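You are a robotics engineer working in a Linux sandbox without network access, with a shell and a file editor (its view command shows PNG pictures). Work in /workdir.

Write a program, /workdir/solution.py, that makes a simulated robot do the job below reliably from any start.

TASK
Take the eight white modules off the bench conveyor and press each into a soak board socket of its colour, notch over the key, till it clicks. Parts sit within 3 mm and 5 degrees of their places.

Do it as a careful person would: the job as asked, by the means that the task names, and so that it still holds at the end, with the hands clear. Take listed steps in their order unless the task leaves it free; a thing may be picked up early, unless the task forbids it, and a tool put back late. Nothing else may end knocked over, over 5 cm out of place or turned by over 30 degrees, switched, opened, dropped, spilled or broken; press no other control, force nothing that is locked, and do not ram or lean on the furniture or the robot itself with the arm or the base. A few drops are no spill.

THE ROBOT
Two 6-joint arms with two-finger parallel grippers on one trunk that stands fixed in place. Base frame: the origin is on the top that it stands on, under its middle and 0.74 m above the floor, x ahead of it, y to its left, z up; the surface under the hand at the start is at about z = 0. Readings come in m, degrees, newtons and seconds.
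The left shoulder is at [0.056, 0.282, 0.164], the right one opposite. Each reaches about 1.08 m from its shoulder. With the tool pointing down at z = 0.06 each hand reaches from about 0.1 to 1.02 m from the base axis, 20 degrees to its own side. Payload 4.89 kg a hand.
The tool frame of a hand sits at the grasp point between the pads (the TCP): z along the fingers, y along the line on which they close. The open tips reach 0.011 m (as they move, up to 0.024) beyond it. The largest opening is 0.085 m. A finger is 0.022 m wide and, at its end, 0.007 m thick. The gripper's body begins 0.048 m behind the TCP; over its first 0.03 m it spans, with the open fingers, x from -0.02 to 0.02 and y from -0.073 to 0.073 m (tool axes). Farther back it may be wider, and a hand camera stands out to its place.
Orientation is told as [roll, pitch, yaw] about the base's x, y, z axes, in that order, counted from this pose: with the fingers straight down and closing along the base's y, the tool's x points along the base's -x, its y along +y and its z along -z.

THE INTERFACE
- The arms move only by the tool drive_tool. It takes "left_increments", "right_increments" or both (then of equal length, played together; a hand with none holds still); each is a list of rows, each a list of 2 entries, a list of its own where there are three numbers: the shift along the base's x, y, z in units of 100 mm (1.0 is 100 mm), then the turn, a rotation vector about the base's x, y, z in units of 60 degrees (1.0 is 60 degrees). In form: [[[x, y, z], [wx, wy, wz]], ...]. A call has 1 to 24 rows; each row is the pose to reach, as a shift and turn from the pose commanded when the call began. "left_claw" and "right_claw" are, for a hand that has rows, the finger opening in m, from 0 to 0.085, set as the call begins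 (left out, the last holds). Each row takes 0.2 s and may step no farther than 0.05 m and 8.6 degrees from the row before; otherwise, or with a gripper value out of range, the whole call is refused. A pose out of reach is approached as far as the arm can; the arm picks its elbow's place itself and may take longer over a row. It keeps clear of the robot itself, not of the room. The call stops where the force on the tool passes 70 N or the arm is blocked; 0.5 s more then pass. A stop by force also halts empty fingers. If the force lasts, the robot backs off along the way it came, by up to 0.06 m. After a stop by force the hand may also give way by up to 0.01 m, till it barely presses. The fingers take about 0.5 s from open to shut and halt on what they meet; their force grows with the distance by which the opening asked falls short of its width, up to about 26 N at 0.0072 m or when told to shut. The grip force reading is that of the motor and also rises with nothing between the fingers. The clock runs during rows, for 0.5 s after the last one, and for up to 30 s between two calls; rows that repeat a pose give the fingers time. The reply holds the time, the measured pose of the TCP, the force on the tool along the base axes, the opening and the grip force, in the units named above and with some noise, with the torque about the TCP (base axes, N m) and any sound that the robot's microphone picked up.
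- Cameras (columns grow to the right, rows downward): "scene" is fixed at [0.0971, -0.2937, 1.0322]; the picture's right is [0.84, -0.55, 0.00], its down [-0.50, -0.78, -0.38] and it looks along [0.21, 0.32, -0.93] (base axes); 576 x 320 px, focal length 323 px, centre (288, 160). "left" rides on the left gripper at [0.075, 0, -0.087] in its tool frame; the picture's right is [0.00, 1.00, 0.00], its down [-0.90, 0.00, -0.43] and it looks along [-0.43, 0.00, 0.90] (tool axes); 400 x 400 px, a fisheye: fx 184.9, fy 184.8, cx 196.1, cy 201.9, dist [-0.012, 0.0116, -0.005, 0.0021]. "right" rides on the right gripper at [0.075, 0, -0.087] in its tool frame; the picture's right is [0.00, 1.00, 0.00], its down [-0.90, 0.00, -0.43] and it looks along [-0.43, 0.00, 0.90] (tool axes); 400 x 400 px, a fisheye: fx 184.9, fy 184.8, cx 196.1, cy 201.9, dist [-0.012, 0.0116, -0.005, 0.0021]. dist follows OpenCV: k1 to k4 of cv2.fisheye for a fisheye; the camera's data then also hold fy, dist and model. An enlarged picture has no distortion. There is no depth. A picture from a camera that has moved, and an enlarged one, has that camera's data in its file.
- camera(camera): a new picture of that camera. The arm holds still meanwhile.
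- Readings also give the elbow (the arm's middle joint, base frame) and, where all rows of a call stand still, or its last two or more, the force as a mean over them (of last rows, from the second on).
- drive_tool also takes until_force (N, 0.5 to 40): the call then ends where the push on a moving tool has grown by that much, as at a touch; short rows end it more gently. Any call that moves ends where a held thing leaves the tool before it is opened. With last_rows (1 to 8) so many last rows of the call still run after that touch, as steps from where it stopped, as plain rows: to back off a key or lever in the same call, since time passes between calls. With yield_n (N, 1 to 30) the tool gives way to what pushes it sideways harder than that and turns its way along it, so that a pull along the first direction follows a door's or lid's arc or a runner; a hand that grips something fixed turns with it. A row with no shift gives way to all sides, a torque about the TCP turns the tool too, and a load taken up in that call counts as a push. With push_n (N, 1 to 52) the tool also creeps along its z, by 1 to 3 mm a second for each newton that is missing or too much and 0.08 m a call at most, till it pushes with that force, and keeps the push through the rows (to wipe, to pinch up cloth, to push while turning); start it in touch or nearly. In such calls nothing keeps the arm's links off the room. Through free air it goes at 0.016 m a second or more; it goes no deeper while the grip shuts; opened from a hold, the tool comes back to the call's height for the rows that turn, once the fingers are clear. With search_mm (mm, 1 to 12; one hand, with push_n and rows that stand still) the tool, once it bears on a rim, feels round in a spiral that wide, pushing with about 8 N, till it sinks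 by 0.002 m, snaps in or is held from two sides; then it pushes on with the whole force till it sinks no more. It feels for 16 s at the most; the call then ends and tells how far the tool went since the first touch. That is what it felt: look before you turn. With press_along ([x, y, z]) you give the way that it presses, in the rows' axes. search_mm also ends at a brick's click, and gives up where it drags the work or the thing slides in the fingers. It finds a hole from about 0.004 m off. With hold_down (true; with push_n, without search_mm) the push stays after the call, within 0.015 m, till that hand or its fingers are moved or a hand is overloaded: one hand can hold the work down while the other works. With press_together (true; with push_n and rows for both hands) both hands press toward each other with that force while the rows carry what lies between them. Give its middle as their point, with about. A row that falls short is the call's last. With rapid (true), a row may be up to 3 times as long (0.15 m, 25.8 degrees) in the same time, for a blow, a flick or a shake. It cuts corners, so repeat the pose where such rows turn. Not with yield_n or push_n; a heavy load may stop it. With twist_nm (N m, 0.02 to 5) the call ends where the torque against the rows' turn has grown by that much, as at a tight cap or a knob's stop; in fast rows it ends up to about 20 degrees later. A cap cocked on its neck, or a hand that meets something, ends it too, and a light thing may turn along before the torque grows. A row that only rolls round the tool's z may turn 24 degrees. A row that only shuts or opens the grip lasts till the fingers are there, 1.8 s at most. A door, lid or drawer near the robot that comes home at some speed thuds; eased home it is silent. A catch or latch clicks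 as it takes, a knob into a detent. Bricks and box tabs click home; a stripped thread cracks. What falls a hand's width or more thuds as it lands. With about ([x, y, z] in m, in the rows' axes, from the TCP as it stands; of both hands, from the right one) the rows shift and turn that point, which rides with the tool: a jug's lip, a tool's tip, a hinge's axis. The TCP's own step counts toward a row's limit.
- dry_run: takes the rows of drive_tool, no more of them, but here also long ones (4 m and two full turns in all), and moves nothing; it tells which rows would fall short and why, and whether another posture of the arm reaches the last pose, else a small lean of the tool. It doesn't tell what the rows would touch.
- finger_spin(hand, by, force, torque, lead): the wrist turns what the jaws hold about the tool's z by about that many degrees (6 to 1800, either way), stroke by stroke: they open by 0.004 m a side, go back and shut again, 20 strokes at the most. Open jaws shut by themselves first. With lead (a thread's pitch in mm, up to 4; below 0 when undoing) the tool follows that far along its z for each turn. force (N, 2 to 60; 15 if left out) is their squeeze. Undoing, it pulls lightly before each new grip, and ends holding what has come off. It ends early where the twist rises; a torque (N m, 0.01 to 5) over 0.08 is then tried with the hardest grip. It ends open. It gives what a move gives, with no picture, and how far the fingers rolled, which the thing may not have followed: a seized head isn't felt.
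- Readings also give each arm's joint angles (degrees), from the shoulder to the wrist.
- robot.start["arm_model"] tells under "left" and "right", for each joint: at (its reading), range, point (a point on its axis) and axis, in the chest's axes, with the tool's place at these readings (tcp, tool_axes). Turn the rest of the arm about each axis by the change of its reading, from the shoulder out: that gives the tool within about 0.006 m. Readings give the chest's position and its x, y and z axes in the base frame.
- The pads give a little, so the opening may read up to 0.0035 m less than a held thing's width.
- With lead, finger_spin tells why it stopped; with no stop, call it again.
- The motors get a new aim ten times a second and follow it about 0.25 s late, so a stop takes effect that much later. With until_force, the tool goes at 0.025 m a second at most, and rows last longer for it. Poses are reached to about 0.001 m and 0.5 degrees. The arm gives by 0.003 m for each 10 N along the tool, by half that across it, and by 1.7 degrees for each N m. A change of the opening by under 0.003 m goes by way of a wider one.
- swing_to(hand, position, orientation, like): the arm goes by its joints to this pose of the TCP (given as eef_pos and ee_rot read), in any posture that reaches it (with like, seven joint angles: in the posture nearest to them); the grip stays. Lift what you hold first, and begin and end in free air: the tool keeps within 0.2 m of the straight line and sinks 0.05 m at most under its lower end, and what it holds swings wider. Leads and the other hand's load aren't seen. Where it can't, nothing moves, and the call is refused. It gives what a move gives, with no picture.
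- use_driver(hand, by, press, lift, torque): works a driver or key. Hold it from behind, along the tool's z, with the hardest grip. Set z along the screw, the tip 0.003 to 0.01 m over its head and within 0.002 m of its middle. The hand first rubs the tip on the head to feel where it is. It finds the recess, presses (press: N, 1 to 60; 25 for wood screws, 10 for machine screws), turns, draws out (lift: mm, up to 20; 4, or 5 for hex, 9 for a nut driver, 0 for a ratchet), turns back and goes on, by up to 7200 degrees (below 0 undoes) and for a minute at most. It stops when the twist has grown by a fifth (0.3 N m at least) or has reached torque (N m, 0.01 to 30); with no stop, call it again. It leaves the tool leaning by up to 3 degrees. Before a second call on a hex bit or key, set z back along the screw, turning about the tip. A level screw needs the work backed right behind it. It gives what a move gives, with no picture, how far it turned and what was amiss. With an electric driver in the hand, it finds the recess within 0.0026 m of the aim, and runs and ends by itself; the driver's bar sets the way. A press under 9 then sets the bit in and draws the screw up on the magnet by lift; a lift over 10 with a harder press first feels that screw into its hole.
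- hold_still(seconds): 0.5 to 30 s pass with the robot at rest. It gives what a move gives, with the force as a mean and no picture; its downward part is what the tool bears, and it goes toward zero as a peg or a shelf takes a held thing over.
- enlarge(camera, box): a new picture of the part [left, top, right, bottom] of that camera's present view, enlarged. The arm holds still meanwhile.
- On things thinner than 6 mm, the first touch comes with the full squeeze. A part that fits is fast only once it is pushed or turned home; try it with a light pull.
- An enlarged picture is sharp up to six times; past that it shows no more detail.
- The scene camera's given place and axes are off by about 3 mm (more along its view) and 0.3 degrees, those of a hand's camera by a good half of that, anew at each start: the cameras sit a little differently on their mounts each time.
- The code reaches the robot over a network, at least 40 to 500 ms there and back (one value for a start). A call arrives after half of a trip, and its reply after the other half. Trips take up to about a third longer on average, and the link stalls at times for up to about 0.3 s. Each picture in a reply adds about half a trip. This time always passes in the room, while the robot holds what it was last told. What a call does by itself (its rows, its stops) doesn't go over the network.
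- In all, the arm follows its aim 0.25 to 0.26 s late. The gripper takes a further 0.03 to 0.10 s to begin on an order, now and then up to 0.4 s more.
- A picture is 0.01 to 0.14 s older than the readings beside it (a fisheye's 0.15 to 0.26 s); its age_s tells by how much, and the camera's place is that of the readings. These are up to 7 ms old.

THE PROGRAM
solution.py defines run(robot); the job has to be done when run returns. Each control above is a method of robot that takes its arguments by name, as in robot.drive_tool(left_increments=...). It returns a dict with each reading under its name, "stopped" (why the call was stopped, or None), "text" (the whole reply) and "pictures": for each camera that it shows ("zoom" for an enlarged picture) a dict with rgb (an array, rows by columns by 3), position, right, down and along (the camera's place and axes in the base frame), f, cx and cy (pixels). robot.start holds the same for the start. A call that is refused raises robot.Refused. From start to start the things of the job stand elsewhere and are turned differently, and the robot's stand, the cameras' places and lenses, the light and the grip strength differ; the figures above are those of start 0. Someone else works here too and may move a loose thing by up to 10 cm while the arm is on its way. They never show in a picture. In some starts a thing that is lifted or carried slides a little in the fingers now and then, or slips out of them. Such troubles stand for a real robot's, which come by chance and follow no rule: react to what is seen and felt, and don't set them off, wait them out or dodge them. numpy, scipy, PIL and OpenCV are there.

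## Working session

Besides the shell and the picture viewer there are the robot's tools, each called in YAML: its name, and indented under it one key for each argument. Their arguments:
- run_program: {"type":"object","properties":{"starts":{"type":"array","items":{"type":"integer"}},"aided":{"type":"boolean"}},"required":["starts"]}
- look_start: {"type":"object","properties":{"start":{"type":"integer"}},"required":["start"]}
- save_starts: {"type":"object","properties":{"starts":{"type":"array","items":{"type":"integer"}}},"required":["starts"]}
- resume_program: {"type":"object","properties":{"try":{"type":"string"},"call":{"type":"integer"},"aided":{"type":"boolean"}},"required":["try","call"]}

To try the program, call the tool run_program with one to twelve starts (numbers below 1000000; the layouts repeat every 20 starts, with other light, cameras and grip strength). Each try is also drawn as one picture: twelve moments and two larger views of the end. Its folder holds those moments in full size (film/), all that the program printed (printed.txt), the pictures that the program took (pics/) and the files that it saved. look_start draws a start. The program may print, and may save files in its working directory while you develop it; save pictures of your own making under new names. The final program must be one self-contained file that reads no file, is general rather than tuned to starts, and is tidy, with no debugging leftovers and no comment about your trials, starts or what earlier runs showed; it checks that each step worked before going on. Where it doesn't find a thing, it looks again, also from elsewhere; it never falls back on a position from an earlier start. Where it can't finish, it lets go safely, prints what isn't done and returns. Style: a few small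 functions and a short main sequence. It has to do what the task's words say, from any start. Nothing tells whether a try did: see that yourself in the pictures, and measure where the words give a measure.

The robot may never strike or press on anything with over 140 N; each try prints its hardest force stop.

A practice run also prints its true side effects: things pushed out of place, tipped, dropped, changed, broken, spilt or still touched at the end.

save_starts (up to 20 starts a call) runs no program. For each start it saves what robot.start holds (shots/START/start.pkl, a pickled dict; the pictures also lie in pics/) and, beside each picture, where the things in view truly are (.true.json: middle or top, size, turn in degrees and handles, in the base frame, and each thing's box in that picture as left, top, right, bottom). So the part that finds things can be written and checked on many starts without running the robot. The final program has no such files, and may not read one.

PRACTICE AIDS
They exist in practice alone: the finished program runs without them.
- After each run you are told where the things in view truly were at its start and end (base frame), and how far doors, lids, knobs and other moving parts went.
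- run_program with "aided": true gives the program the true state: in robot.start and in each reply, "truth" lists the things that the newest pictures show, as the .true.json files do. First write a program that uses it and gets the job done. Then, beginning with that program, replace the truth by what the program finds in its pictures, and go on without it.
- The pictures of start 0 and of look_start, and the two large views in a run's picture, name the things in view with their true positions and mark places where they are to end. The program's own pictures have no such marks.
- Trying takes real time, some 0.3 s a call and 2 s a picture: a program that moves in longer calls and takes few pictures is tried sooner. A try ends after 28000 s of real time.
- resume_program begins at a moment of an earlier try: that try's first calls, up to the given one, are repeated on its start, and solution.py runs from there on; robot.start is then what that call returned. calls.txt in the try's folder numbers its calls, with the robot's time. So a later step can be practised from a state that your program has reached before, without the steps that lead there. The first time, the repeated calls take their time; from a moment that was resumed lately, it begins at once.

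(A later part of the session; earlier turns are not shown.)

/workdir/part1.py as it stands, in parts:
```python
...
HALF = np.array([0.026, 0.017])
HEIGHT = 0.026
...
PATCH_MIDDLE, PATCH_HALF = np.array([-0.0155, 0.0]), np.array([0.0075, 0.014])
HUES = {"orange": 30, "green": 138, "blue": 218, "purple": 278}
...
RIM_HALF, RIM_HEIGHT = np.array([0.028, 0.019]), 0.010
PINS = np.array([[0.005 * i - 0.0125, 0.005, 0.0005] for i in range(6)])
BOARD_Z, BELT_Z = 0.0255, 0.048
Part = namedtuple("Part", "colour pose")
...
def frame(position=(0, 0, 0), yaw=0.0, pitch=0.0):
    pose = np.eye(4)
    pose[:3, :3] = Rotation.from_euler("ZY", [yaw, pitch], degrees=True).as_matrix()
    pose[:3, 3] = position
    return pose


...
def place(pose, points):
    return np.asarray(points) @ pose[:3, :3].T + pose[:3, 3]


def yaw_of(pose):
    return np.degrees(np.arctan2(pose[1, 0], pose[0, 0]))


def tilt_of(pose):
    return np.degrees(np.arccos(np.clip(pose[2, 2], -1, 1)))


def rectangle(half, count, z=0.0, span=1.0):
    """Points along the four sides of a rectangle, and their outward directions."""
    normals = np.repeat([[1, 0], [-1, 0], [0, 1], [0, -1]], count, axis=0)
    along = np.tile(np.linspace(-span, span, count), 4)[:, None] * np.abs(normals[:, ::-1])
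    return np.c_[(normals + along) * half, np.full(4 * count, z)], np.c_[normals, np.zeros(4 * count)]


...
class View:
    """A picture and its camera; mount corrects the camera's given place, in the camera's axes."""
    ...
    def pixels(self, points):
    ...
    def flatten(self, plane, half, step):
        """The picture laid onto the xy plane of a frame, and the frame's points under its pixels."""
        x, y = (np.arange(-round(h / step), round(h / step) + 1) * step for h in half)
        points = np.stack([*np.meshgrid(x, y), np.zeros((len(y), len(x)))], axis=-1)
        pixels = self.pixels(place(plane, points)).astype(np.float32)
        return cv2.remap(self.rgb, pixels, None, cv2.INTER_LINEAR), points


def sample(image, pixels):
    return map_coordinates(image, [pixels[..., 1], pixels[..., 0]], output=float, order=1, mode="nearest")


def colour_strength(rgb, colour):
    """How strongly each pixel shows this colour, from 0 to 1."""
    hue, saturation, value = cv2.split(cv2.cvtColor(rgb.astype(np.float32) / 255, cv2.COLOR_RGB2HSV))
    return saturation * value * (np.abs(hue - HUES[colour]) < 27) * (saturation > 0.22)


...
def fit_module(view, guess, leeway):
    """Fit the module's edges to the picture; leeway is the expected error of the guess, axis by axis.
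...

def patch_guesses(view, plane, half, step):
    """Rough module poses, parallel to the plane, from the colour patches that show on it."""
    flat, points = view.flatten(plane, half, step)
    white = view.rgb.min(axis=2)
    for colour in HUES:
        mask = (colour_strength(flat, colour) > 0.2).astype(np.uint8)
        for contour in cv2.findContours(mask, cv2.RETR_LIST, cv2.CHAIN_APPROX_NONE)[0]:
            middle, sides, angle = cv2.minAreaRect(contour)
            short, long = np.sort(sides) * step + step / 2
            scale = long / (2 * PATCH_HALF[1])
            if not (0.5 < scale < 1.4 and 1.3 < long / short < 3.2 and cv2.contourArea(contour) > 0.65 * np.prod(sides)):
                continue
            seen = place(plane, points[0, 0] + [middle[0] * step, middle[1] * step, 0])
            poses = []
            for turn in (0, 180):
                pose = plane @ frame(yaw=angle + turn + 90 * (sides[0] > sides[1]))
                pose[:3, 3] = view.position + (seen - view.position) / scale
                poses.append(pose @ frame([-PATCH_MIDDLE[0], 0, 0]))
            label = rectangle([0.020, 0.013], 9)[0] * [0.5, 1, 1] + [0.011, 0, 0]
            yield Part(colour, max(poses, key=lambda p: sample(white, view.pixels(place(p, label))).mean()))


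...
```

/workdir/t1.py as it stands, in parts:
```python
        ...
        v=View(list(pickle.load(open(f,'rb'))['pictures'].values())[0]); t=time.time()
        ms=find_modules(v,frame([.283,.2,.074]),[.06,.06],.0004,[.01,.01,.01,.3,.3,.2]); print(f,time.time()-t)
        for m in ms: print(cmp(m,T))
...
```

View /workdir/v/a.png

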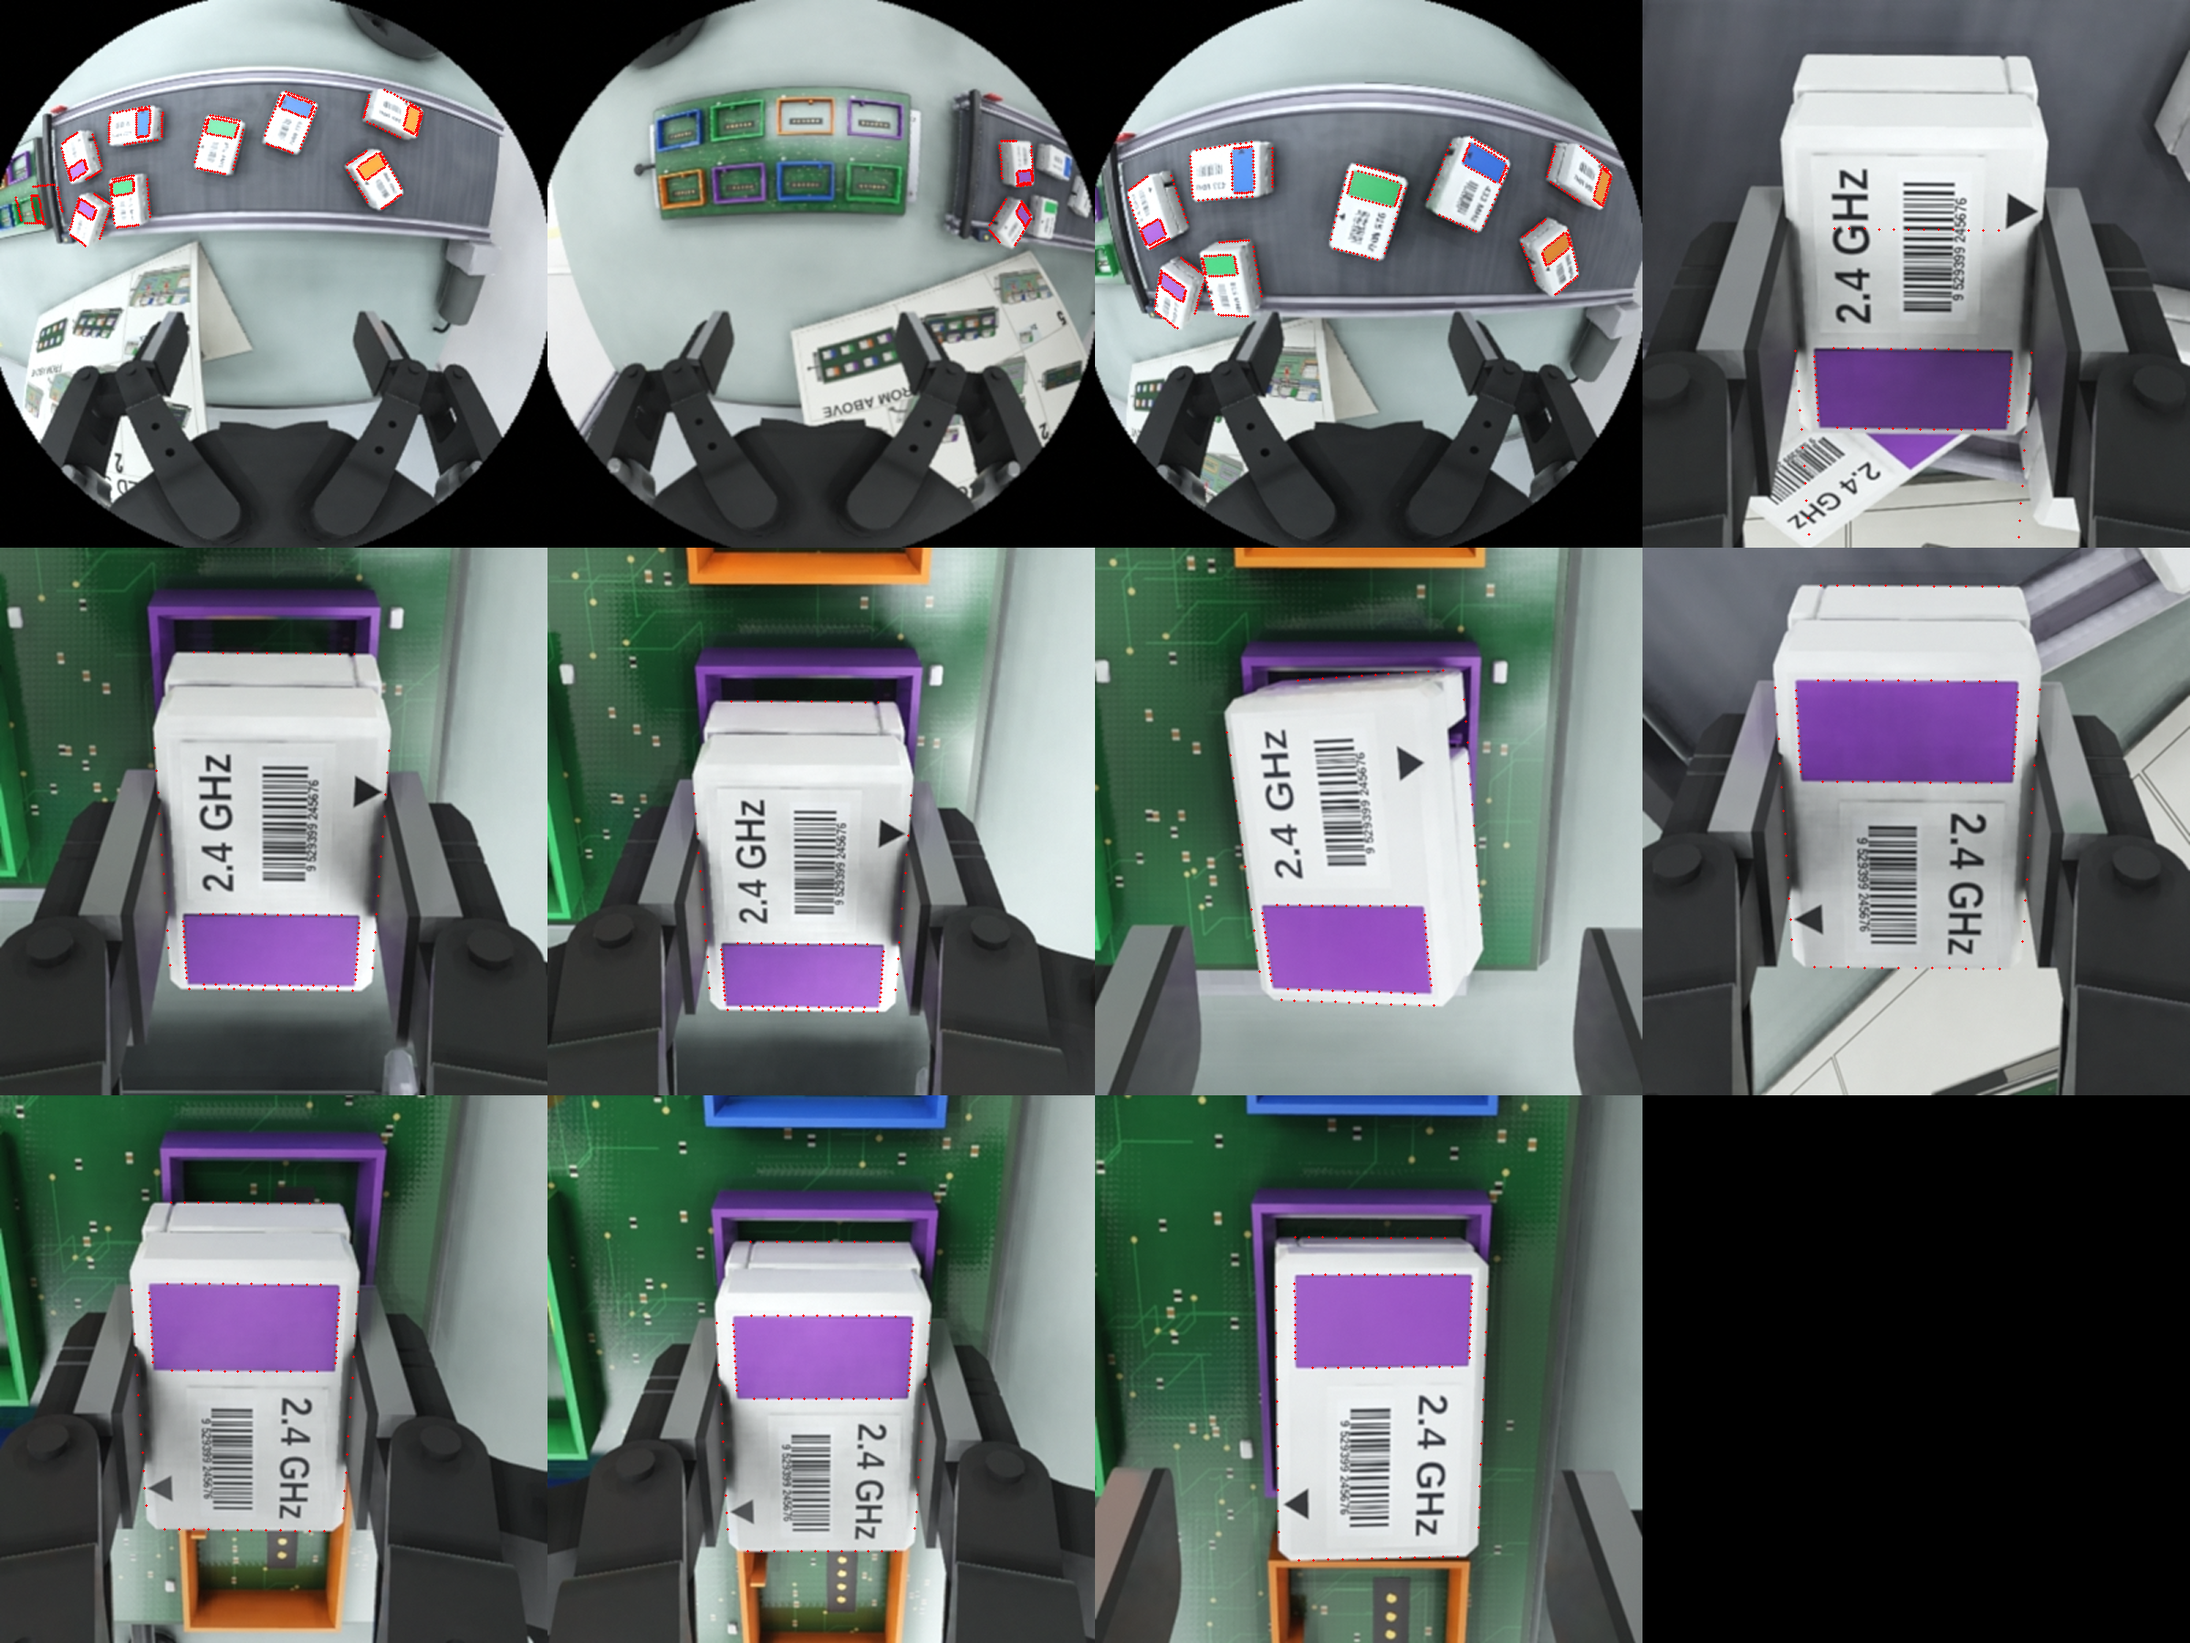

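```bash
cd /workdir; python3 - <<'EOF'
s=open('part1.py').read()
a=s.index('def patch_guesses'); 
s=s[:a]+'''def label_mismatch(view, pose):
    """How far the top face is from showing a barcode on plain white; 0 is a perfect match."""
    white = view.rgb.min(axis=2)
    blank = rectangle([0.0135, 0.0115], 8)[0] + [0.008, 0.001, 0]
    barcode = rectangle([0.008, 0.002], 25)[0] + [0.009, -0.002, 0]
    blank, barcode = (sample(white, view.pixels(place(pose, points))) for points in (blank, barcode))
    level = max(np.median(blank), 0.45 * np.percentile(white[::4, ::4], 99))
    return np.abs(blank / level - 1).mean() + abs(barcode.mean() / level - 0.68)


def find_patches(view, plane, half, step):
    """The colour patches that show around the origin of a plane, as poses parallel to it."""
    flat, points = view.flatten(plane, half, step)
    for colour in HUES:
        mask = (colour_strength(flat, colour) > 0.2).astype(np.uint8)
        for contour in cv2.findContours(mask, cv2.RETR_LIST, cv2.CHAIN_APPROX_NONE)[0]:
            middle, sides, angle = cv2.minAreaRect(contour)
            short, long = np.sort(sides) * step + step / 2
            scale = long / (2 * PATCH_HALF[1])
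            if 0.5 < scale < 1.4 and 1.3 < long / short < 3.2 and cv2.contourArea(contour) > 0.65 * np.prod(sides):
                seen = place(plane, points[0, 0] + [middle[0] * step, middle[1] * step, 0])
                pose = plane @ frame(yaw=angle + 90 * (sides[0] > sides[1]))
                pose[:3, 3] = view.position + (seen - view.position) / scale
                yield Part(colour, pose)


def find_modules(view, plane, half, step, tilt):
    """The modules around the origin of a plane near their tops; tilt is how far they may lean from it."""
    found = []
    for colour, patch in find_patches(view, plane, half, step):
        fits = []
        for turn in (0, 180):
            guess = patch @ frame(yaw=turn) @ frame([-PATCH_MIDDLE[0], 0, 0])
            pose, border, outline = fit_module(view, guess, np.array([0.01, 0.01, 0.01, tilt, tilt, 0.2]))
            mismatch = label_mismatch(view, pose)
            if border > 0.7 and outline > 0.2 and mismatch < 0.35:
                fits.append((outline - 2 * mismatch, pose))
        if fits:
            found.append(Part(colour, max(fits, key=lambda fit: fit[0])[1]))
    return found


# ---------------------------------------------------------------- finding sockets

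def find_sockets(view, middle):
    """The two best rims of each colour around a place on the bench; which side has the key is left open."""
    step = 0.0015
    plane = frame([*middle, BOARD_Z + RIM_HEIGHT])
    flat, points = view.flatten(plane, (0.16, 0.28), step)
    strengths = {colour: colour_strength(flat, colour) + np.float32(0.01) * (flat[..., 0] % 2) for colour in HUES}
    grid = np.stack(np.meshgrid(*[np.arange(-26, 27) * step] * 2), axis=-1)
    best = (0, [])
    for yaw in range(-180, 0, 3):
        off_rim = (np.abs(grid @ frame(yaw=yaw)[:2, :2]) - RIM_HALF).max(axis=-1)
        template = (np.exp(-(off_rim / 0.0022) ** 2) - 0.3) * (np.abs(off_rim) < 0.009)
        scores, sockets = [], []
        for colour, strength in strengths.items():
            match = cv2.matchTemplate(strength, template.astype(np.float32), cv2.TM_CCOEFF_NORMED)
            for _ in range(2):
                _, score, _, (column, row) = cv2.minMaxLoc(match)
                cv2.circle(match, (column, row), 36, 0, -1)
                scores.append(score)
                sockets.append(Part(colour, frame(place(plane, points[row + 26, column + 26]) - [0, 0, RIM_HEIGHT], yaw)))
        best = max(best, (sum(scores), sockets if min(scores) > 0.3 else []), key=lambda b: b[0])
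    return best[1]


def find_pins(view, socket):
    """The pixels of a socket's six contacts, and their middle in the socket's frame; None if they don't show."""
    step = 0.00025
    plane = socket @ frame([0, 0, PINS[0, 2]])
    flat, points = view.flatten(plane, (0.025, 0.015), step)
    red = flat[..., 0].astype(np.float32)
    strip = np.stack(np.meshgrid(np.arange(-68, 69), np.arange(-13, 14)), axis=-1) * step
    nearest = np.linalg.norm(strip[..., None, :] - PINS[:, :2] * [1, 0], axis=-1).min(axis=-1)
    match = cv2.matchTemplate(red, np.exp(-(nearest / 0.0012) ** 2).astype(np.float32), cv2.TM_CCOEFF_NORMED)
    _, score, _, (column, row) = cv2.minMaxLoc(match)
    if score < 0.7:
        return None
    spots = []
    for offset in np.round(PINS[:, 0] / step).astype(int) + column + 68:
        window = np.s_[row + 4:row + 23, offset - 9:offset + 10]
        weight = np.maximum(red[window] - (0.35 * red[window].max() + 0.65 * np.median(red[window])), 0)
        spots.append((points[window] * weight[..., None]).sum(axis=(0, 1)) / weight.sum())
    return view.pixels(place(plane, spots)), np.mean(spots, axis=0)


def fit_board(sockets, sightings):
    """Fit the camera's mount and the sockets' poses to the sighted contacts, as (picture, socket number, pixels)."""
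    def poses(x):
        return [frame(socket.pose[:3, 3] + [*x[8 + 2 * i:10 + 2 * i], x[6]], yaw_of(socket.pose) + np.degrees(x[7]))
                for i, socket in enumerate(sockets)]

    def misses(x):
        board = poses(x)
        seen = [View(picture, x[:6]).pixels(place(board[i], PINS)) - pixels for picture, i, pixels in sightings]
        return np.r_[np.ravel(seen), 0.5 * x / leeway]

    leeway = np.r_[[0.002] * 3, [0.004] * 3, 0.002, 0.1, [0.02] * 2 * len(sockets)]
    x = least_squares(misses, np.zeros(len(leeway)), loss="soft_l1", f_scale=0.5, x_scale=leeway, max_nfev=15).x
    return x[:6], poses(x)
'''
open('part1.py','w').write(s)
EOF
python3 t1.py | grep -v "^green   \[28\|^runs" | cut -c1-130 | tail -28; cat > t2.py <<'EOF'
from t1 import *
for f in ['002_start0/03_right','002_start0/08_right']:
    v=View(list(pickle.load(open(f'runs/{f}.pkl','rb'))['pictures'].values())[0]); t=time.time()
    S=find_sockets(v,(.3,-.24)); print(time.time()-t)
    for s in S: print(s.colour,s.pose[:3,3]*1000,yaw_of(s.pose))
    if S: S0=S
si=[]
for f in sorted(glob.glob('runs/003_start0/*_s.pkl'))+['runs/002_start0/09_rightz.pkl']:
    p=pickle.load(open(f,'rb'))['pictures']['zoom']
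    for i,s in enumerate(S0):
        r=find_pins(View(p),s.pose)
        if r: si.append((p,i,r[0])); print(f,i,r[1]*1000)
t=time.time();m,P=fit_board(S0,si);print(time.time()-t,m*1000)
for p in P: print(p[:3,3]*1000,yaw_of(p))
# finger tips
d=pickle.load(open('runs/004_start0/02_held.pkl','rb'));v=View(d['pictures']['zoom'],m);tool=frame(d['pose'][0],d['pose'][1][2])
for z in(-.019,-.021,-.023,-.025): print(z,v.pixels(place(tool,[[-.011,.017,z],[-.011,.024,z],[-.011,-.017,z]])).ravel()*1.5*2212/2400+[1659,0]*3)
EOF
python3 t2.py
```

```text
0.2607893943786621
orange [ 249.  -213.    25.5] -89.99999999999999
orange [ 319.5 -358.5   25.5] -89.99999999999999
green [ 249.  -286.5   25.5] -89.99999999999999
green [ 319.5 -139.5   25.5] -89.99999999999999
blue [ 319.5 -213.    25.5] -89.99999999999999
blue [ 249.  -358.5   25.5] -89.99999999999999
purple [ 319.5 -286.5   25.5] -89.99999999999999
purple [ 250.5 -141.    25.5] -89.99999999999999
0.23921799659729004
orange [ 249.  -213.    25.5] -89.99999999999999
orange [ 318.  -357.    25.5] -89.99999999999999
green [ 249.  -286.5   25.5] -89.99999999999999
green [ 319.5 -141.    25.5] -89.99999999999999
blue [ 319.5 -214.5   25.5] -89.99999999999999
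blue [ 249.  -357.    25.5] -89.99999999999999
purple [ 249.  -141.    25.5] -89.99999999999999
purple [ 318.  -285.    25.5] -89.99999999999999
runs/003_start0/00_s.pkl 0 [0.34 5.46 0.  ]
runs/003_start0/01_s.pkl 0 [0.48 4.7  0.  ]
runs/003_start0/02_s.pkl 0 [-1.35  4.56  0.  ]
runs/003_start0/03_s.pkl 0 [-0.45  4.84  0.  ]
runs/003_start0/04_s.pkl 0 [0.86 3.86 0.  ]
runs/003_start0/05_s.pkl 0 [0.41 3.58 0.  ]
runs/002_start0/09_rightz.pkl 0 [0.48 5.19 0.  ]
runs/002_start0/09_rightz.pkl 3 [-0.6   6.29  0.  ]
runs/002_start0/09_rightz.pkl 4 [-0.79  6.    0.  ]
runs/002_start0/09_rightz.pkl 6 [-1.05  5.49  0.  ]
runs/002_start0/09_rightz.pkl 7 [1.93 7.16 0.  ]
0.13891983032226562 [ 0.28  0.26 -1.05  5.96  1.95 -2.16]
[ 248.28 -213.02   24.73] -90.0893222640519
[ 318.   -357.     24.73] -90.0893222640519
[ 249.   -286.5    24.73] -90.0893222640519
[ 320.16 -139.22   24.73] -90.0893222640519
[ 320.04 -213.23   24.73] -90.0893222640519
[ 249.   -357.     24.73] -90.0893222640519
[ 248.15 -138.8    24.73] -90.0893222640519
[ 319.88 -287.11   24.73] -90.0893222640519
-0.019 [2055.08  197.63 2106.01  197.76 1807.31  196.97]
-0.021 [2053.38  190.22 2103.58  190.36 1809.14  189.57]
-0.023 [2051.72  183.02 2101.22  183.16 1810.92  182.37]
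-0.025 [2050.11  176.03 2098.92  176.16 1812.65  175.37]Traceback (most recent call last):
  File "/workdir/t1.py", line 17, in <module>
    ms=find_modules(v,frame([.3,v.position[1],.074]),[.2,.3],.001,[.01,.01,.01,.05,.05,.2]); print(f,time.time()-t)
  File "/workdir/part1.py", line 186, in find_modules
    pose, border, outline = fit_module(view, guess, np.array([0.01, 0.01, 0.01, tilt, tilt, 0.2]))
                                                    ~~~~~~~~^^^^^^^^^^^^^^^^^^^^^^^^^^^^^^^^^^^^^
ValueError: setting an array element with a sequence. The requested array has an inhomogeneous shape after 1 dimensions. The detected shape was (6,) + inhomogeneous part.
```

```bash
cd /workdir; sed -i 's/\[.01,.01,.01,.05,.05,.2\]/.05/; s/\[.01,.01,.01,.3,.3,.2\]/.3/g' t1.py; python3 t1.py | grep -v "^green   \[28\|^runs" | cut -c1-130 | tail -28 | awk 'NR<10||NR>20'
cat > part2.py <<'EOF'


# ---------------------------------------------------------------- the hands

# A hand's frame sits at the TCP, with z up along the fingers, y along the closing line and the camera toward -x.
CAMERA = np.array([[0, 0.903, 0.430, -0.075], [1, 0, 0, 0], [0, 0.430, -0.903, 0.087], [0, 0, 0, 1]])
TIP_REACH, GRIP_DEPTH, OPENING = 0.022, 0.012, 0.045
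TRAVEL_Z = 0.122
MIDDLE = frame([0.32, 0.0, 0.14])


def raised(pose, height):
    return frame([0, 0, height]) @ pose


def aloft(pose):
    return raised(pose, max(TRAVEL_Z - pose[2, 3], 0))


def angles_of(pose):
    return Rotation.from_matrix(pose[:3, :3]).as_euler("xyz", degrees=True)


class Hand:
    def __init__(self, robot, side):
        self.robot, self.side, self.reading = robot, side, robot.start
        self.mount, self.sockets = np.zeros(6), []

    def read(self, name):
        return np.array(self.reading[f"{self.side}_{name}"])

    @property
    def pose(self):
        pose = frame(self.read("eef_pos"))
        pose[:3, :3] = Rotation.from_euler("xyz", self.read("ee_rot"), degrees=True).as_matrix()
        return pose

    def row(self, position, angles):
        turn = Rotation.from_euler("xyz", angles, degrees=True) * Rotation.from_matrix(self.pose[:3, :3]).inv()
        return [((position - self.pose[:3, 3]) * 10).tolist(), (turn.as_rotvec(degrees=True) / 60).tolist()]

    def drive(self, rows, opening=None, **options):
        if opening is not None:
            options[f"{self.side}_claw"] = opening
        self.reading = self.robot.drive_tool(**{f"{self.side}_increments": rows}, **options)
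        return not self.reading["stopped"]

    def move(self, goal, opening=None, **options):
        """Go in a straight line, starting and ending gently; False if the move was stopped or fell short."""
        while True:
            position, angles = self.pose[:3, 3], angles_of(self.pose)
            shift, turn = goal[:3, 3] - position, angles_of(goal) - angles
            count = int(max(np.linalg.norm(shift) / 0.028, np.abs(turn).sum() / 5.2)) + 1
            part = min(22 / count, 1)
            shares = part * (1 - np.cos(np.linspace(0, np.pi, min(count, 22) + 1)[1:])) / 2
            done = self.drive([self.row(position + s * shift, angles + s * turn) for s in shares], opening, **options)
            done = done and np.linalg.norm(self.pose[:3, 3] - position - part * shift) < 0.008
            if part == 1 or not done:
                return done

    def settle(self, goal, tolerance):
        """Correct the arm's sideways error, as far as a few small moves can."""
        for _ in range(5):
            error = self.pose[:3, 3] - goal[:3, 3]
            if np.hypot(*error[:2]) < tolerance and abs(error[2]) < 0.0015:
                break
            self.move(goal)

    def grip(self, opening):
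        self.drive([[[0, 0, 0], [0, 0, 0]]] * 2, opening)

    def travel(self, goal, opening=None):
        """Rise clear of the work and go to a pose, by way of the middle if the straight line is barred."""
        if self.pose[2, 3] < TRAVEL_Z - 0.01:
            self.move(aloft(self.pose))
        return self.move(goal, opening) or (self.move(MIDDLE) and self.move(goal))

    def park(self):
        """Wait high up, with the shoulder turned out of the other arm's way."""
        self.move(frame([0.48, 0.19 if self.side == "left" else -0.19, 0.56]))

    def reaches(self, goal):
        rows = [self.row(pose[:3, 3], angles_of(pose)) for pose in (MIDDLE, aloft(goal), goal)]
        return "fall short" not in self.robot.dry_run(**{f"{self.side}_increments": rows})["text"]

    def holds(self):
        return abs(self.read("gripper_width") - 2 * HALF[1]) < 0.004

    def look(self):
        return View(self.robot.camera(camera=self.side)["pictures"][self.side], self.mount)

    def look_closely(self, points):
        """An enlarged picture that takes in these points."""
        place_and_axes = dict(zip(("right", "down", "along", "position"), (self.pose @ CAMERA)[:3].T))
        pixels = View({**self.robot.start["pictures"][self.side], **place_and_axes}).pixels(points)
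        middle, half = (pixels.min(axis=0) + pixels.max(axis=0)) / 2, max(np.ptp(pixels, axis=0).max() / 2, 35)
        box = np.clip(np.r_[middle - half, middle + half], [0, 0, 40, 40], [360, 360, 400, 400])
        return View(self.robot.enlarge(camera=self.side, box=box.round().tolist())["pictures"]["zoom"], self.mount)


# ---------------------------------------------------------------- looking round

def locate_board(hand):
    for x, y, z in ((0.34, -0.24, 0.2), (0.34, -0.12, 0.2), (0.36, -0.34, 0.2), (0.33, -0.2, 0.28)):
        hand.move(frame([x, y, z]))
        sockets = find_sockets(hand.look(), (x - 0.05, y))
        if sockets:
            return sorted(sockets, key=lambda socket: socket.pose[1, 3])
    return []


def measure_board(hand, sockets):
    """See the sockets' contacts from three sides; that gives their exact poses and the camera's true mount."""
    middle = np.mean([socket.pose[:3, 3] for socket in sockets], axis=0)
    for height in (0.12, 0.09):
        sightings, sides = [], np.zeros(len(sockets))
        for yaw, lean, ahead in ((0, 20, 0.05), (90, 0, 0), (-90, 0, 0)):
            hand.travel(frame(middle + [ahead, 0, height], yaw, lean))
            for group in (range(4), range(4, 8)):
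                view = hand.look_closely(np.vstack([place(sockets[i].pose, PINS * [1.9, 0, 1] + [0, y, 0])
                                                    for i in group for y in (-0.014, 0.014)]))
                for i in group:
                    pins = find_pins(view, sockets[i].pose)
                    if pins:
                        sightings.append((view.picture, i, pins[0]))
                        sides[i] += pins[1][1]
        if np.bincount([i for _, i, _ in sightings], minlength=8).min() >= 2:
            # The contacts lie in the half of a socket away from its key.
            turned = [Part(s.colour, s.pose @ frame(yaw=180 * (side < 0))) for s, side in zip(sockets, sides)]
            hand.mount, poses = fit_board(turned, [(p, i, px[::-1] if sides[i] < 0 else px) for p, i, px in sightings])
            hand.sockets = [Part(socket.colour, pose) for socket, pose in zip(sockets, poses)]
            return True
    return False


def seated_in(module, socket):
    offset = np.linalg.inv(socket.pose @ frame([0, 0, HEIGHT])) @ module.pose
    return (module.colour == socket.colour and np.linalg.norm(offset[:2, 3]) < 0.002 and abs(offset[2, 3]) < 0.0015
            and tilt_of(offset) < 2.5 and abs(yaw_of(offset)) < 3)


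def survey(hand, filled):
    """The modules that are still loose; the looking goes on until each empty socket has one."""
    wanted, sightings, modules = len(hand.sockets) - len(filled), [], []
    for x, y, z in ((0.34, 0.09, 0.17), (0.34, 0.33, 0.17), (0.33, -0.12, 0.14), (0.34, -0.3, 0.14),
                    (0.27, -0.1, 0.15), (0.27, 0.15, 0.15), (0.37, 0.2, 0.14), (0.37, 0.0, 0.14)):
        hand.travel(frame([x, y, z]), 0.085)
        view = hand.look()
        for module in find_modules(view, frame([x - 0.05, y, BELT_Z + HEIGHT]), (0.2, 0.22), 0.001, 0.08):
            if 0.01 < module.pose[2, 3] < 0.11:
                sightings.append((np.linalg.norm(module.pose[:3, 3] - view.position), module))
        modules = []
        for _, module in sorted(sightings, key=lambda sighting: sighting[0]):
            known = [m.pose for m in modules] + [hand.sockets[i].pose for i in filled]
            if all(np.linalg.norm(module.pose[:2, 3] - pose[:2, 3]) > 0.02 for pose in known):
                modules.append(module)
        if len(modules) >= wanted:
            break
    return modules


def inspect(hand, module):
    """The exact pose of a module from an enlarged picture, or None if it isn't there."""
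    corners = np.vstack([rectangle(HALF + 0.008, 2, z)[0] for z in (0, -HEIGHT)])
    view = hand.look_closely(place(module.pose, corners))
    for found in find_modules(view, module.pose, (0.05, 0.04), 0.0004, 0.3):
        if found.colour == module.colour and np.linalg.norm(found.pose[:3, 3] - module.pose[:3, 3]) < 0.025:
            return found
    return None


# ---------------------------------------------------------------- picking and pressing

def grips():
    """Ways to hold a module across its width, as the hand's pose in its frame, the best first."""
    for lean in (0, 15, -15):
        for turn in (0, 180):
            yield frame([0, 0, -GRIP_DEPTH], turn, lean) @ frame([0, 0, TIP_REACH])


def finger_room(module, modules):
    """The smallest gap between the open fingers around a module and the other modules."""
    fingers = place(module.pose, rectangle([0.011, OPENING / 2 + 0.008], 5)[0])
    gaps = [np.abs(place(np.linalg.inv(other.pose), fingers)[:, :2]) - HALF for other in modules if other is not module]
    return min([gap.max(axis=1).min() for gap in gaps], default=1.0)


def choose_job(hand, modules, filled):
    """A module, a socket of its colour and a grip with which this hand reaches both."""
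    other_base = [0.06, -0.42 if hand.side == "left" else 0.42]
    sockets = sorted(set(range(8)) - filled, key=lambda i: np.linalg.norm(hand.sockets[i].pose[:2, 3] - other_base))
    for module in sorted(modules, key=lambda m: -finger_room(m, modules)):
        for grip in sorted(grips(), key=lambda g: (round(tilt_of(g)), abs(yaw_of(module.pose @ g)))):
            if abs(yaw_of(module.pose @ grip)) < 165 and hand.reaches(module.pose @ grip):
                for i in sockets:
                    socket = hand.sockets[i]
                    if socket.colour == module.colour and hand.reaches(raised(socket.pose, HEIGHT) @ grip):
                        return module, grip, i
    return None


def pick(hand, module, grip):
    if not hand.travel(aloft(module.pose @ grip), OPENING):
        return False
    module = inspect(hand, module)
    if module is None:
        return False
    goal = module.pose @ grip
    hand.move(raised(goal, GRIP_DEPTH + 0.008))
    hand.settle(raised(goal, GRIP_DEPTH + 0.005), 0.001)
    if not hand.move(goal, until_force=6):
        return False
    hand.settle(goal, 0.001)
    hand.grip(0)
    return hand.holds()


def insert(hand, socket, grip):
    seat = raised(socket.pose, HEIGHT)
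    hand.travel(aloft(seat @ grip))
    hand.move(raised(seat @ grip, RIM_HEIGHT + 0.008))
    module = inspect(hand, Part(socket.colour, hand.pose @ np.linalg.inv(grip)))
    grip = np.linalg.inv(module.pose) @ hand.pose
    goal = seat @ grip
    note('grip', grip, goal)
    hand.move(raised(goal, RIM_HEIGHT + 0.003))
    hand.settle(raised(goal, RIM_HEIGHT + 0.002), 0.0004)
    hand.move(raised(goal, RIM_HEIGHT - 0.001), until_force=6)
    hand.move(raised(goal, RIM_HEIGHT - 0.004), until_force=6)
    hand.move(raised(goal, 0), until_force=6)
    for k in range(8):
        hand.drive([[[0, 0, -0.015], [0, 0, 0]]] * 3)
        if 'click' in hand.reading['text']:
            break
    hand.drive([[[0, 0, 0.003 * hand.read('force')[2]], [0, 0, 0]]] * 3)
    hand.drive([[[0, 0, 0.015], [0, 0, 0]]] * 3)
    hand.drive([[[0, 0, -0.015], [0, 0, 0]]] * 3)
    hand.grip(OPENING)
    hand.move(raised(goal, 0.035))
    module = inspect(hand, Part(socket.colour, seat))
    note('seated', np.linalg.inv(seat) @ module.pose, None)
    return seated_in(module, socket)


def run(robot):
    right, left = Hand(robot, "right"), Hand(robot, "left")
    for hand in (left, right):
        hand.move(raised(hand.pose, 0.1))
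        hand.park()
    sockets = locate_board(right)
    for hand in (right, left):
        measure_board(hand, sockets)
        print(hand.mount * 1000, [s.pose[:3, 3] * 1000 for s in hand.sockets], yaw_of(hand.sockets[0].pose))
        if hand is right:
            hand.park()
    filled = set()
    for hand in (left, right):
        modules = survey(hand, filled)
        print('survey', [(m.colour, m.pose[:3, 3]) for m in modules])
        while len(filled) < (4 if hand is left else 8) and (job := choose_job(hand, modules, filled)):
            module, grip, i = job
            modules = [m for m in modules if m is not module]
            if pick(hand, module, grip) and insert(hand, hand.sockets[i], grip):
                filled.add(i)
        hand.travel(MIDDLE)
        hand.park()
EOF
cat > dev.py <<'EOF'


import pickle
np.set_printoptions(precision=2, suppress=True, linewidth=200)
GOAL = [None]
def note(name, pose, goal):
    print('  NOTE', name, pose[:3, 3] * 1000, angles_of(pose)); GOAL[0] = goal
class Spy:
    def __init__(s, robot): s.r = robot; s.start = robot.start; s.Refused = robot.Refused; s.n = 0
    def __getattr__(s, name):
        def call(**kw):
            import inspect as I
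            r = getattr(s.r, name)(**kw); s.n += 1
            who = '>'.join(f.function for f in I.stack(0)[4:0:-1] if f.function not in ('drive', 'run', 'real_run', '<module>', '<lambda>', '<genexpr>'))
            h = 'left' if any('left' in str(k) for k in kw) or kw.get('camera') == 'left' else 'right'
            if name in ('camera', 'enlarge'):
                pickle.dump(r, open(f'{s.n:03d}_{who.split(">")[-2]}.pkl', 'wb')); print(s.n, name, who)
            elif name == 'dry_run':
                print(s.n, 'dry', h, r['text'][:110])
            else:
                p = np.array(r[h + '_eef_pos']); o = {k: v for k, v in kw.items() if 'increments' not in k}
                e = '' if GOAL[0] is None else f' err={(p - GOAL[0][:3, 3]) * 1000}'
                x = [l for l in r['text'].split('\n') if not l.startswith(('t:', 'left_', 'right_', 'chest', 'left joints', 'right joints'))]
                print(s.n, f"t={r['t']} {h[0]} {who} {o or ''} p={p * 1000}{e} r={r[h + '_ee_rot']} F={r[h + '_force']} w={r[h + '_gripper_width']}", *x)
            return r
        return call
real_run = run
def run(robot): real_run(Spy(robot))
EOF
cat part1.py part2.py dev.py > solution.py
```

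```text
002_start0/01_left 0.5239129066467285
orange  [238.68 374.27  58.97] err [-2.32  3.27 -2.03] yaw -0.3 tilt 1.2/0
orange  [310.45 355.36  59.57] err [-1.55  2.36 -1.43] yaw 0.3 tilt 0.4/0
green   [329.58 100.08  59.9 ] err [-0.42  0.08 -2.1 ] yaw 0.1 tilt 3.9/2
blue    [260.89 268.08  58.58] err [-2.11  2.08 -2.42] yaw 0.2 tilt 0.1/0
blue    [249.34 111.06  56.88] err [-2.66 -0.94 -4.12] yaw 0.2 tilt 2.0/0
purple  [344.47  36.4   60.13] err [-0.53 -0.6  -2.87] yaw -0.2 tilt 3.7/3
purple  [268.5   32.59  57.  ] err [-1.5  -2.41 -4.  ] yaw 0.2 tilt 2.3/0
002_start0/03_right 0.2115926742553711
purple  [ 249.88 -134.17   46.95] err [-0.12  1.83 -2.05] yaw -0.3 tilt 0.5/0 | held [ 2.68 -0.07 -1.45] [ -0.43   0.21 179.83]
purple  [ 249.01 -138.83   45.81] err [ 0.01  1.17 -2.19] yaw -0.6 tilt 19.1/19 | held [ -0.77  -8.53 -55.4 ] [ -15.65   11.07 -17
purple  [345.21  34.98 100.84] err [ 0.21 -1.02 -2.16] yaw 0.1 tilt 3.4/3 | held [ 0.59 -1.28 -0.88] [ 0.5  -3.4  -0.11]
purple  [ 314.91 -292.38   54.02] err [-1.09 -1.38 -1.98] yaw 0.1 tilt 3.4/3 | held [ 1.62 -1.78 -0.9 ] [ 0.82 -3.32 -0.02]
purple  [ 319.38 -291.4    45.85] err [-1.62 -1.4  -2.15] yaw -0.3 tilt 4.6/5 | held [ 0.96 -1.25  0.01] [-0.75 -4.58 -0.42]
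purple  [ 320.46 -290.19   43.46] err [-1.54 -1.19 -1.54] yaw -0.5 tilt 12.5/13 | held [  0.59   1.6  -53.85] [ -4.49 -11.64  -0.6
```

run_program:
  starts: [0]
  aided: true

```text
start 0: the program crashed; ended at 233 s after 164 calls; force stops 0; side effects: none; picture: runs/007_start0/film.png
truly, at the start (base frame, m): plug-in module middle [0.33, 0.1, 0.062], turned 1.0 degrees; plug-in module middle [0.263, 0.266, 0.061], turned -20.0 degrees; plug-in module middle [0.27, 0.035, 0.061], turned -166.0 degrees; plug-in module middle [0.312, 0.353, 0.061], turned 38.0 degrees; plug-in module middle [0.345, 0.037, 0.063], turned -33.0 degrees; plug-in module middle [0.241, 0.371, 0.061], turned -104.0 degrees; plug-in module middle [0.283, 0.201, 0.061], turned -15.0 degrees; plug-in module middle [0.252, 0.112, 0.061], turned -93.0 degrees; leaflet middle [0.558, -0.008, 0.133], turned -70.0 degrees
truly, at the end (base frame, m): plug-in module middle [0.33, 0.1, 0.062], turned 1.0 degrees; plug-in module middle [0.263, 0.266, 0.061], turned -20.0 degrees; plug-in module middle [0.27, 0.035, 0.061], turned -166.0 degrees; plug-in module middle [0.321, -0.361, 0.039], turned -90.0 degrees; plug-in module middle [0.345, 0.037, 0.063], turned -33.0 degrees; plug-in module middle [0.321, -0.36, 0.065], turned -90.0 degrees; plug-in module middle [0.283, 0.201, 0.061], turned -15.0 degrees; plug-in module middle [0.249, -0.361, 0.039], turned -90.0 degrees; leaflet middle [0.558, -0.008, 0.133], turned -70.0 degrees
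much as was asked; the commanded pose now lies on the row's line, as far along as the tool got
151 t=214.3 l insert  p=[ 320.8 -364.    68.9] err=[-0.16  1.91  6.44] r=[0.5, 15.7, -90.2] F=[-2.1, 5.4, 3.9] w=0.0341
152 t=215.7 l insert  p=[ 320.8 -363.9   69. ] err=[-0.16  2.01  6.54] r=[0.6, 15.5, -90.2] F=[-0.5, -0.5, 2.5] w=0.0341
153 t=217.3 l insert  p=[ 320.8 -364.    68.9] err=[-0.16  1.91  6.44] r=[0.6, 15.5, -90.2] F=[-0.2, 2.8, 8.5] w=0.0341
154 t=218.8 l insert  p=[ 320.9 -364.    68.9] err=[-0.06  1.91  6.44] r=[0.5, 15.6, -90.3] F=[-2.9, 3.6, 11.5] w=0.0341
155 t=220.2 l insert  p=[ 320.9 -363.9   68.9] err=[-0.06  2.01  6.44] r=[0.5, 15.5, -90.3] F=[-0.8, 2.2, 13.0] w=0.0341
156 t=221.6 l insert  p=[ 320.8 -364.    68.9] err=[-0.16  1.91  6.44] r=[0.5, 15.5, -90.2] F=[-0.4, 6.0, 16.9] w=0.0341
157 t=223.1 l insert  p=[ 320.8 -364.    68.8] err=[-0.16  1.91  6.34] r=[0.5, 15.5, -90.2] F=[-0.4, 6.0, 17.9] w=0.0341
158 t=224.5 l insert  p=[ 320.8 -364.    68.8] err=[-0.16  1.91  6.34] r=[0.6, 15.5, -90.2] F=[-0.7, 6.7, 22.4] w=0.0341
159 t=225.9 l insert  p=[ 320.8 -364.    68.8] err=[-0.16  1.91  6.34] r=[0.6, 15.5, -90.2] F=[0.6, 3.3, 7.0] w=0.0341
160 t=227.4 l insert  p=[ 320.8 -364.    68.8] err=[-0.16  1.91  6.34] r=[0.6, 15.5, -90.2] F=[0.8, 3.8, 6.6] w=0.0341
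161 t=228.8 l insert  p=[ 320.8 -364.    68.8] err=[-0.16  1.91  6.34] r=[0.6, 15.5, -90.2] F=[0.8, 3.8, 11.1] w=0.0341
162 t=230.7 l insert>grip {'left_claw': 0.045} p=[ 320.8 -364.    68.8] err=[-0.16  1.91  6.34] r=[0.6, 15.5, -90.2] F=[0.3, 0.3, -0.5] w=0.0451
163 t=231.9 l insert>move  p=[ 319.4 -366.    93.6] err=[-1.56 -0.09 31.14] r=[0.3, 15.0, -90.3] F=[0.3, -0.1, -0.3] w=0.0451
164 enlarge insert>inspect>look_closely
Traceback (most recent call last):
  File "solution.py", line 547, in run
    def run(robot): real_run(Spy(robot))
                    ~~~~~~~~^^^^^^^^^^^^
  File "solution.py", line 516, in run
    if pick(hand, module, grip) and insert(hand, hand.sockets[i], grip):
                                    ~~~~~~^^^^^^^^^^^^^^^^^^^^^^^^^^^^^
  File "solution.py", line 494, in insert
    note('seated', np.linalg.inv(seat) @ module.pose, None)
                                         ^^^^^^^^^^^
AttributeError: 'NoneType' object has no attribute 'pose'
```

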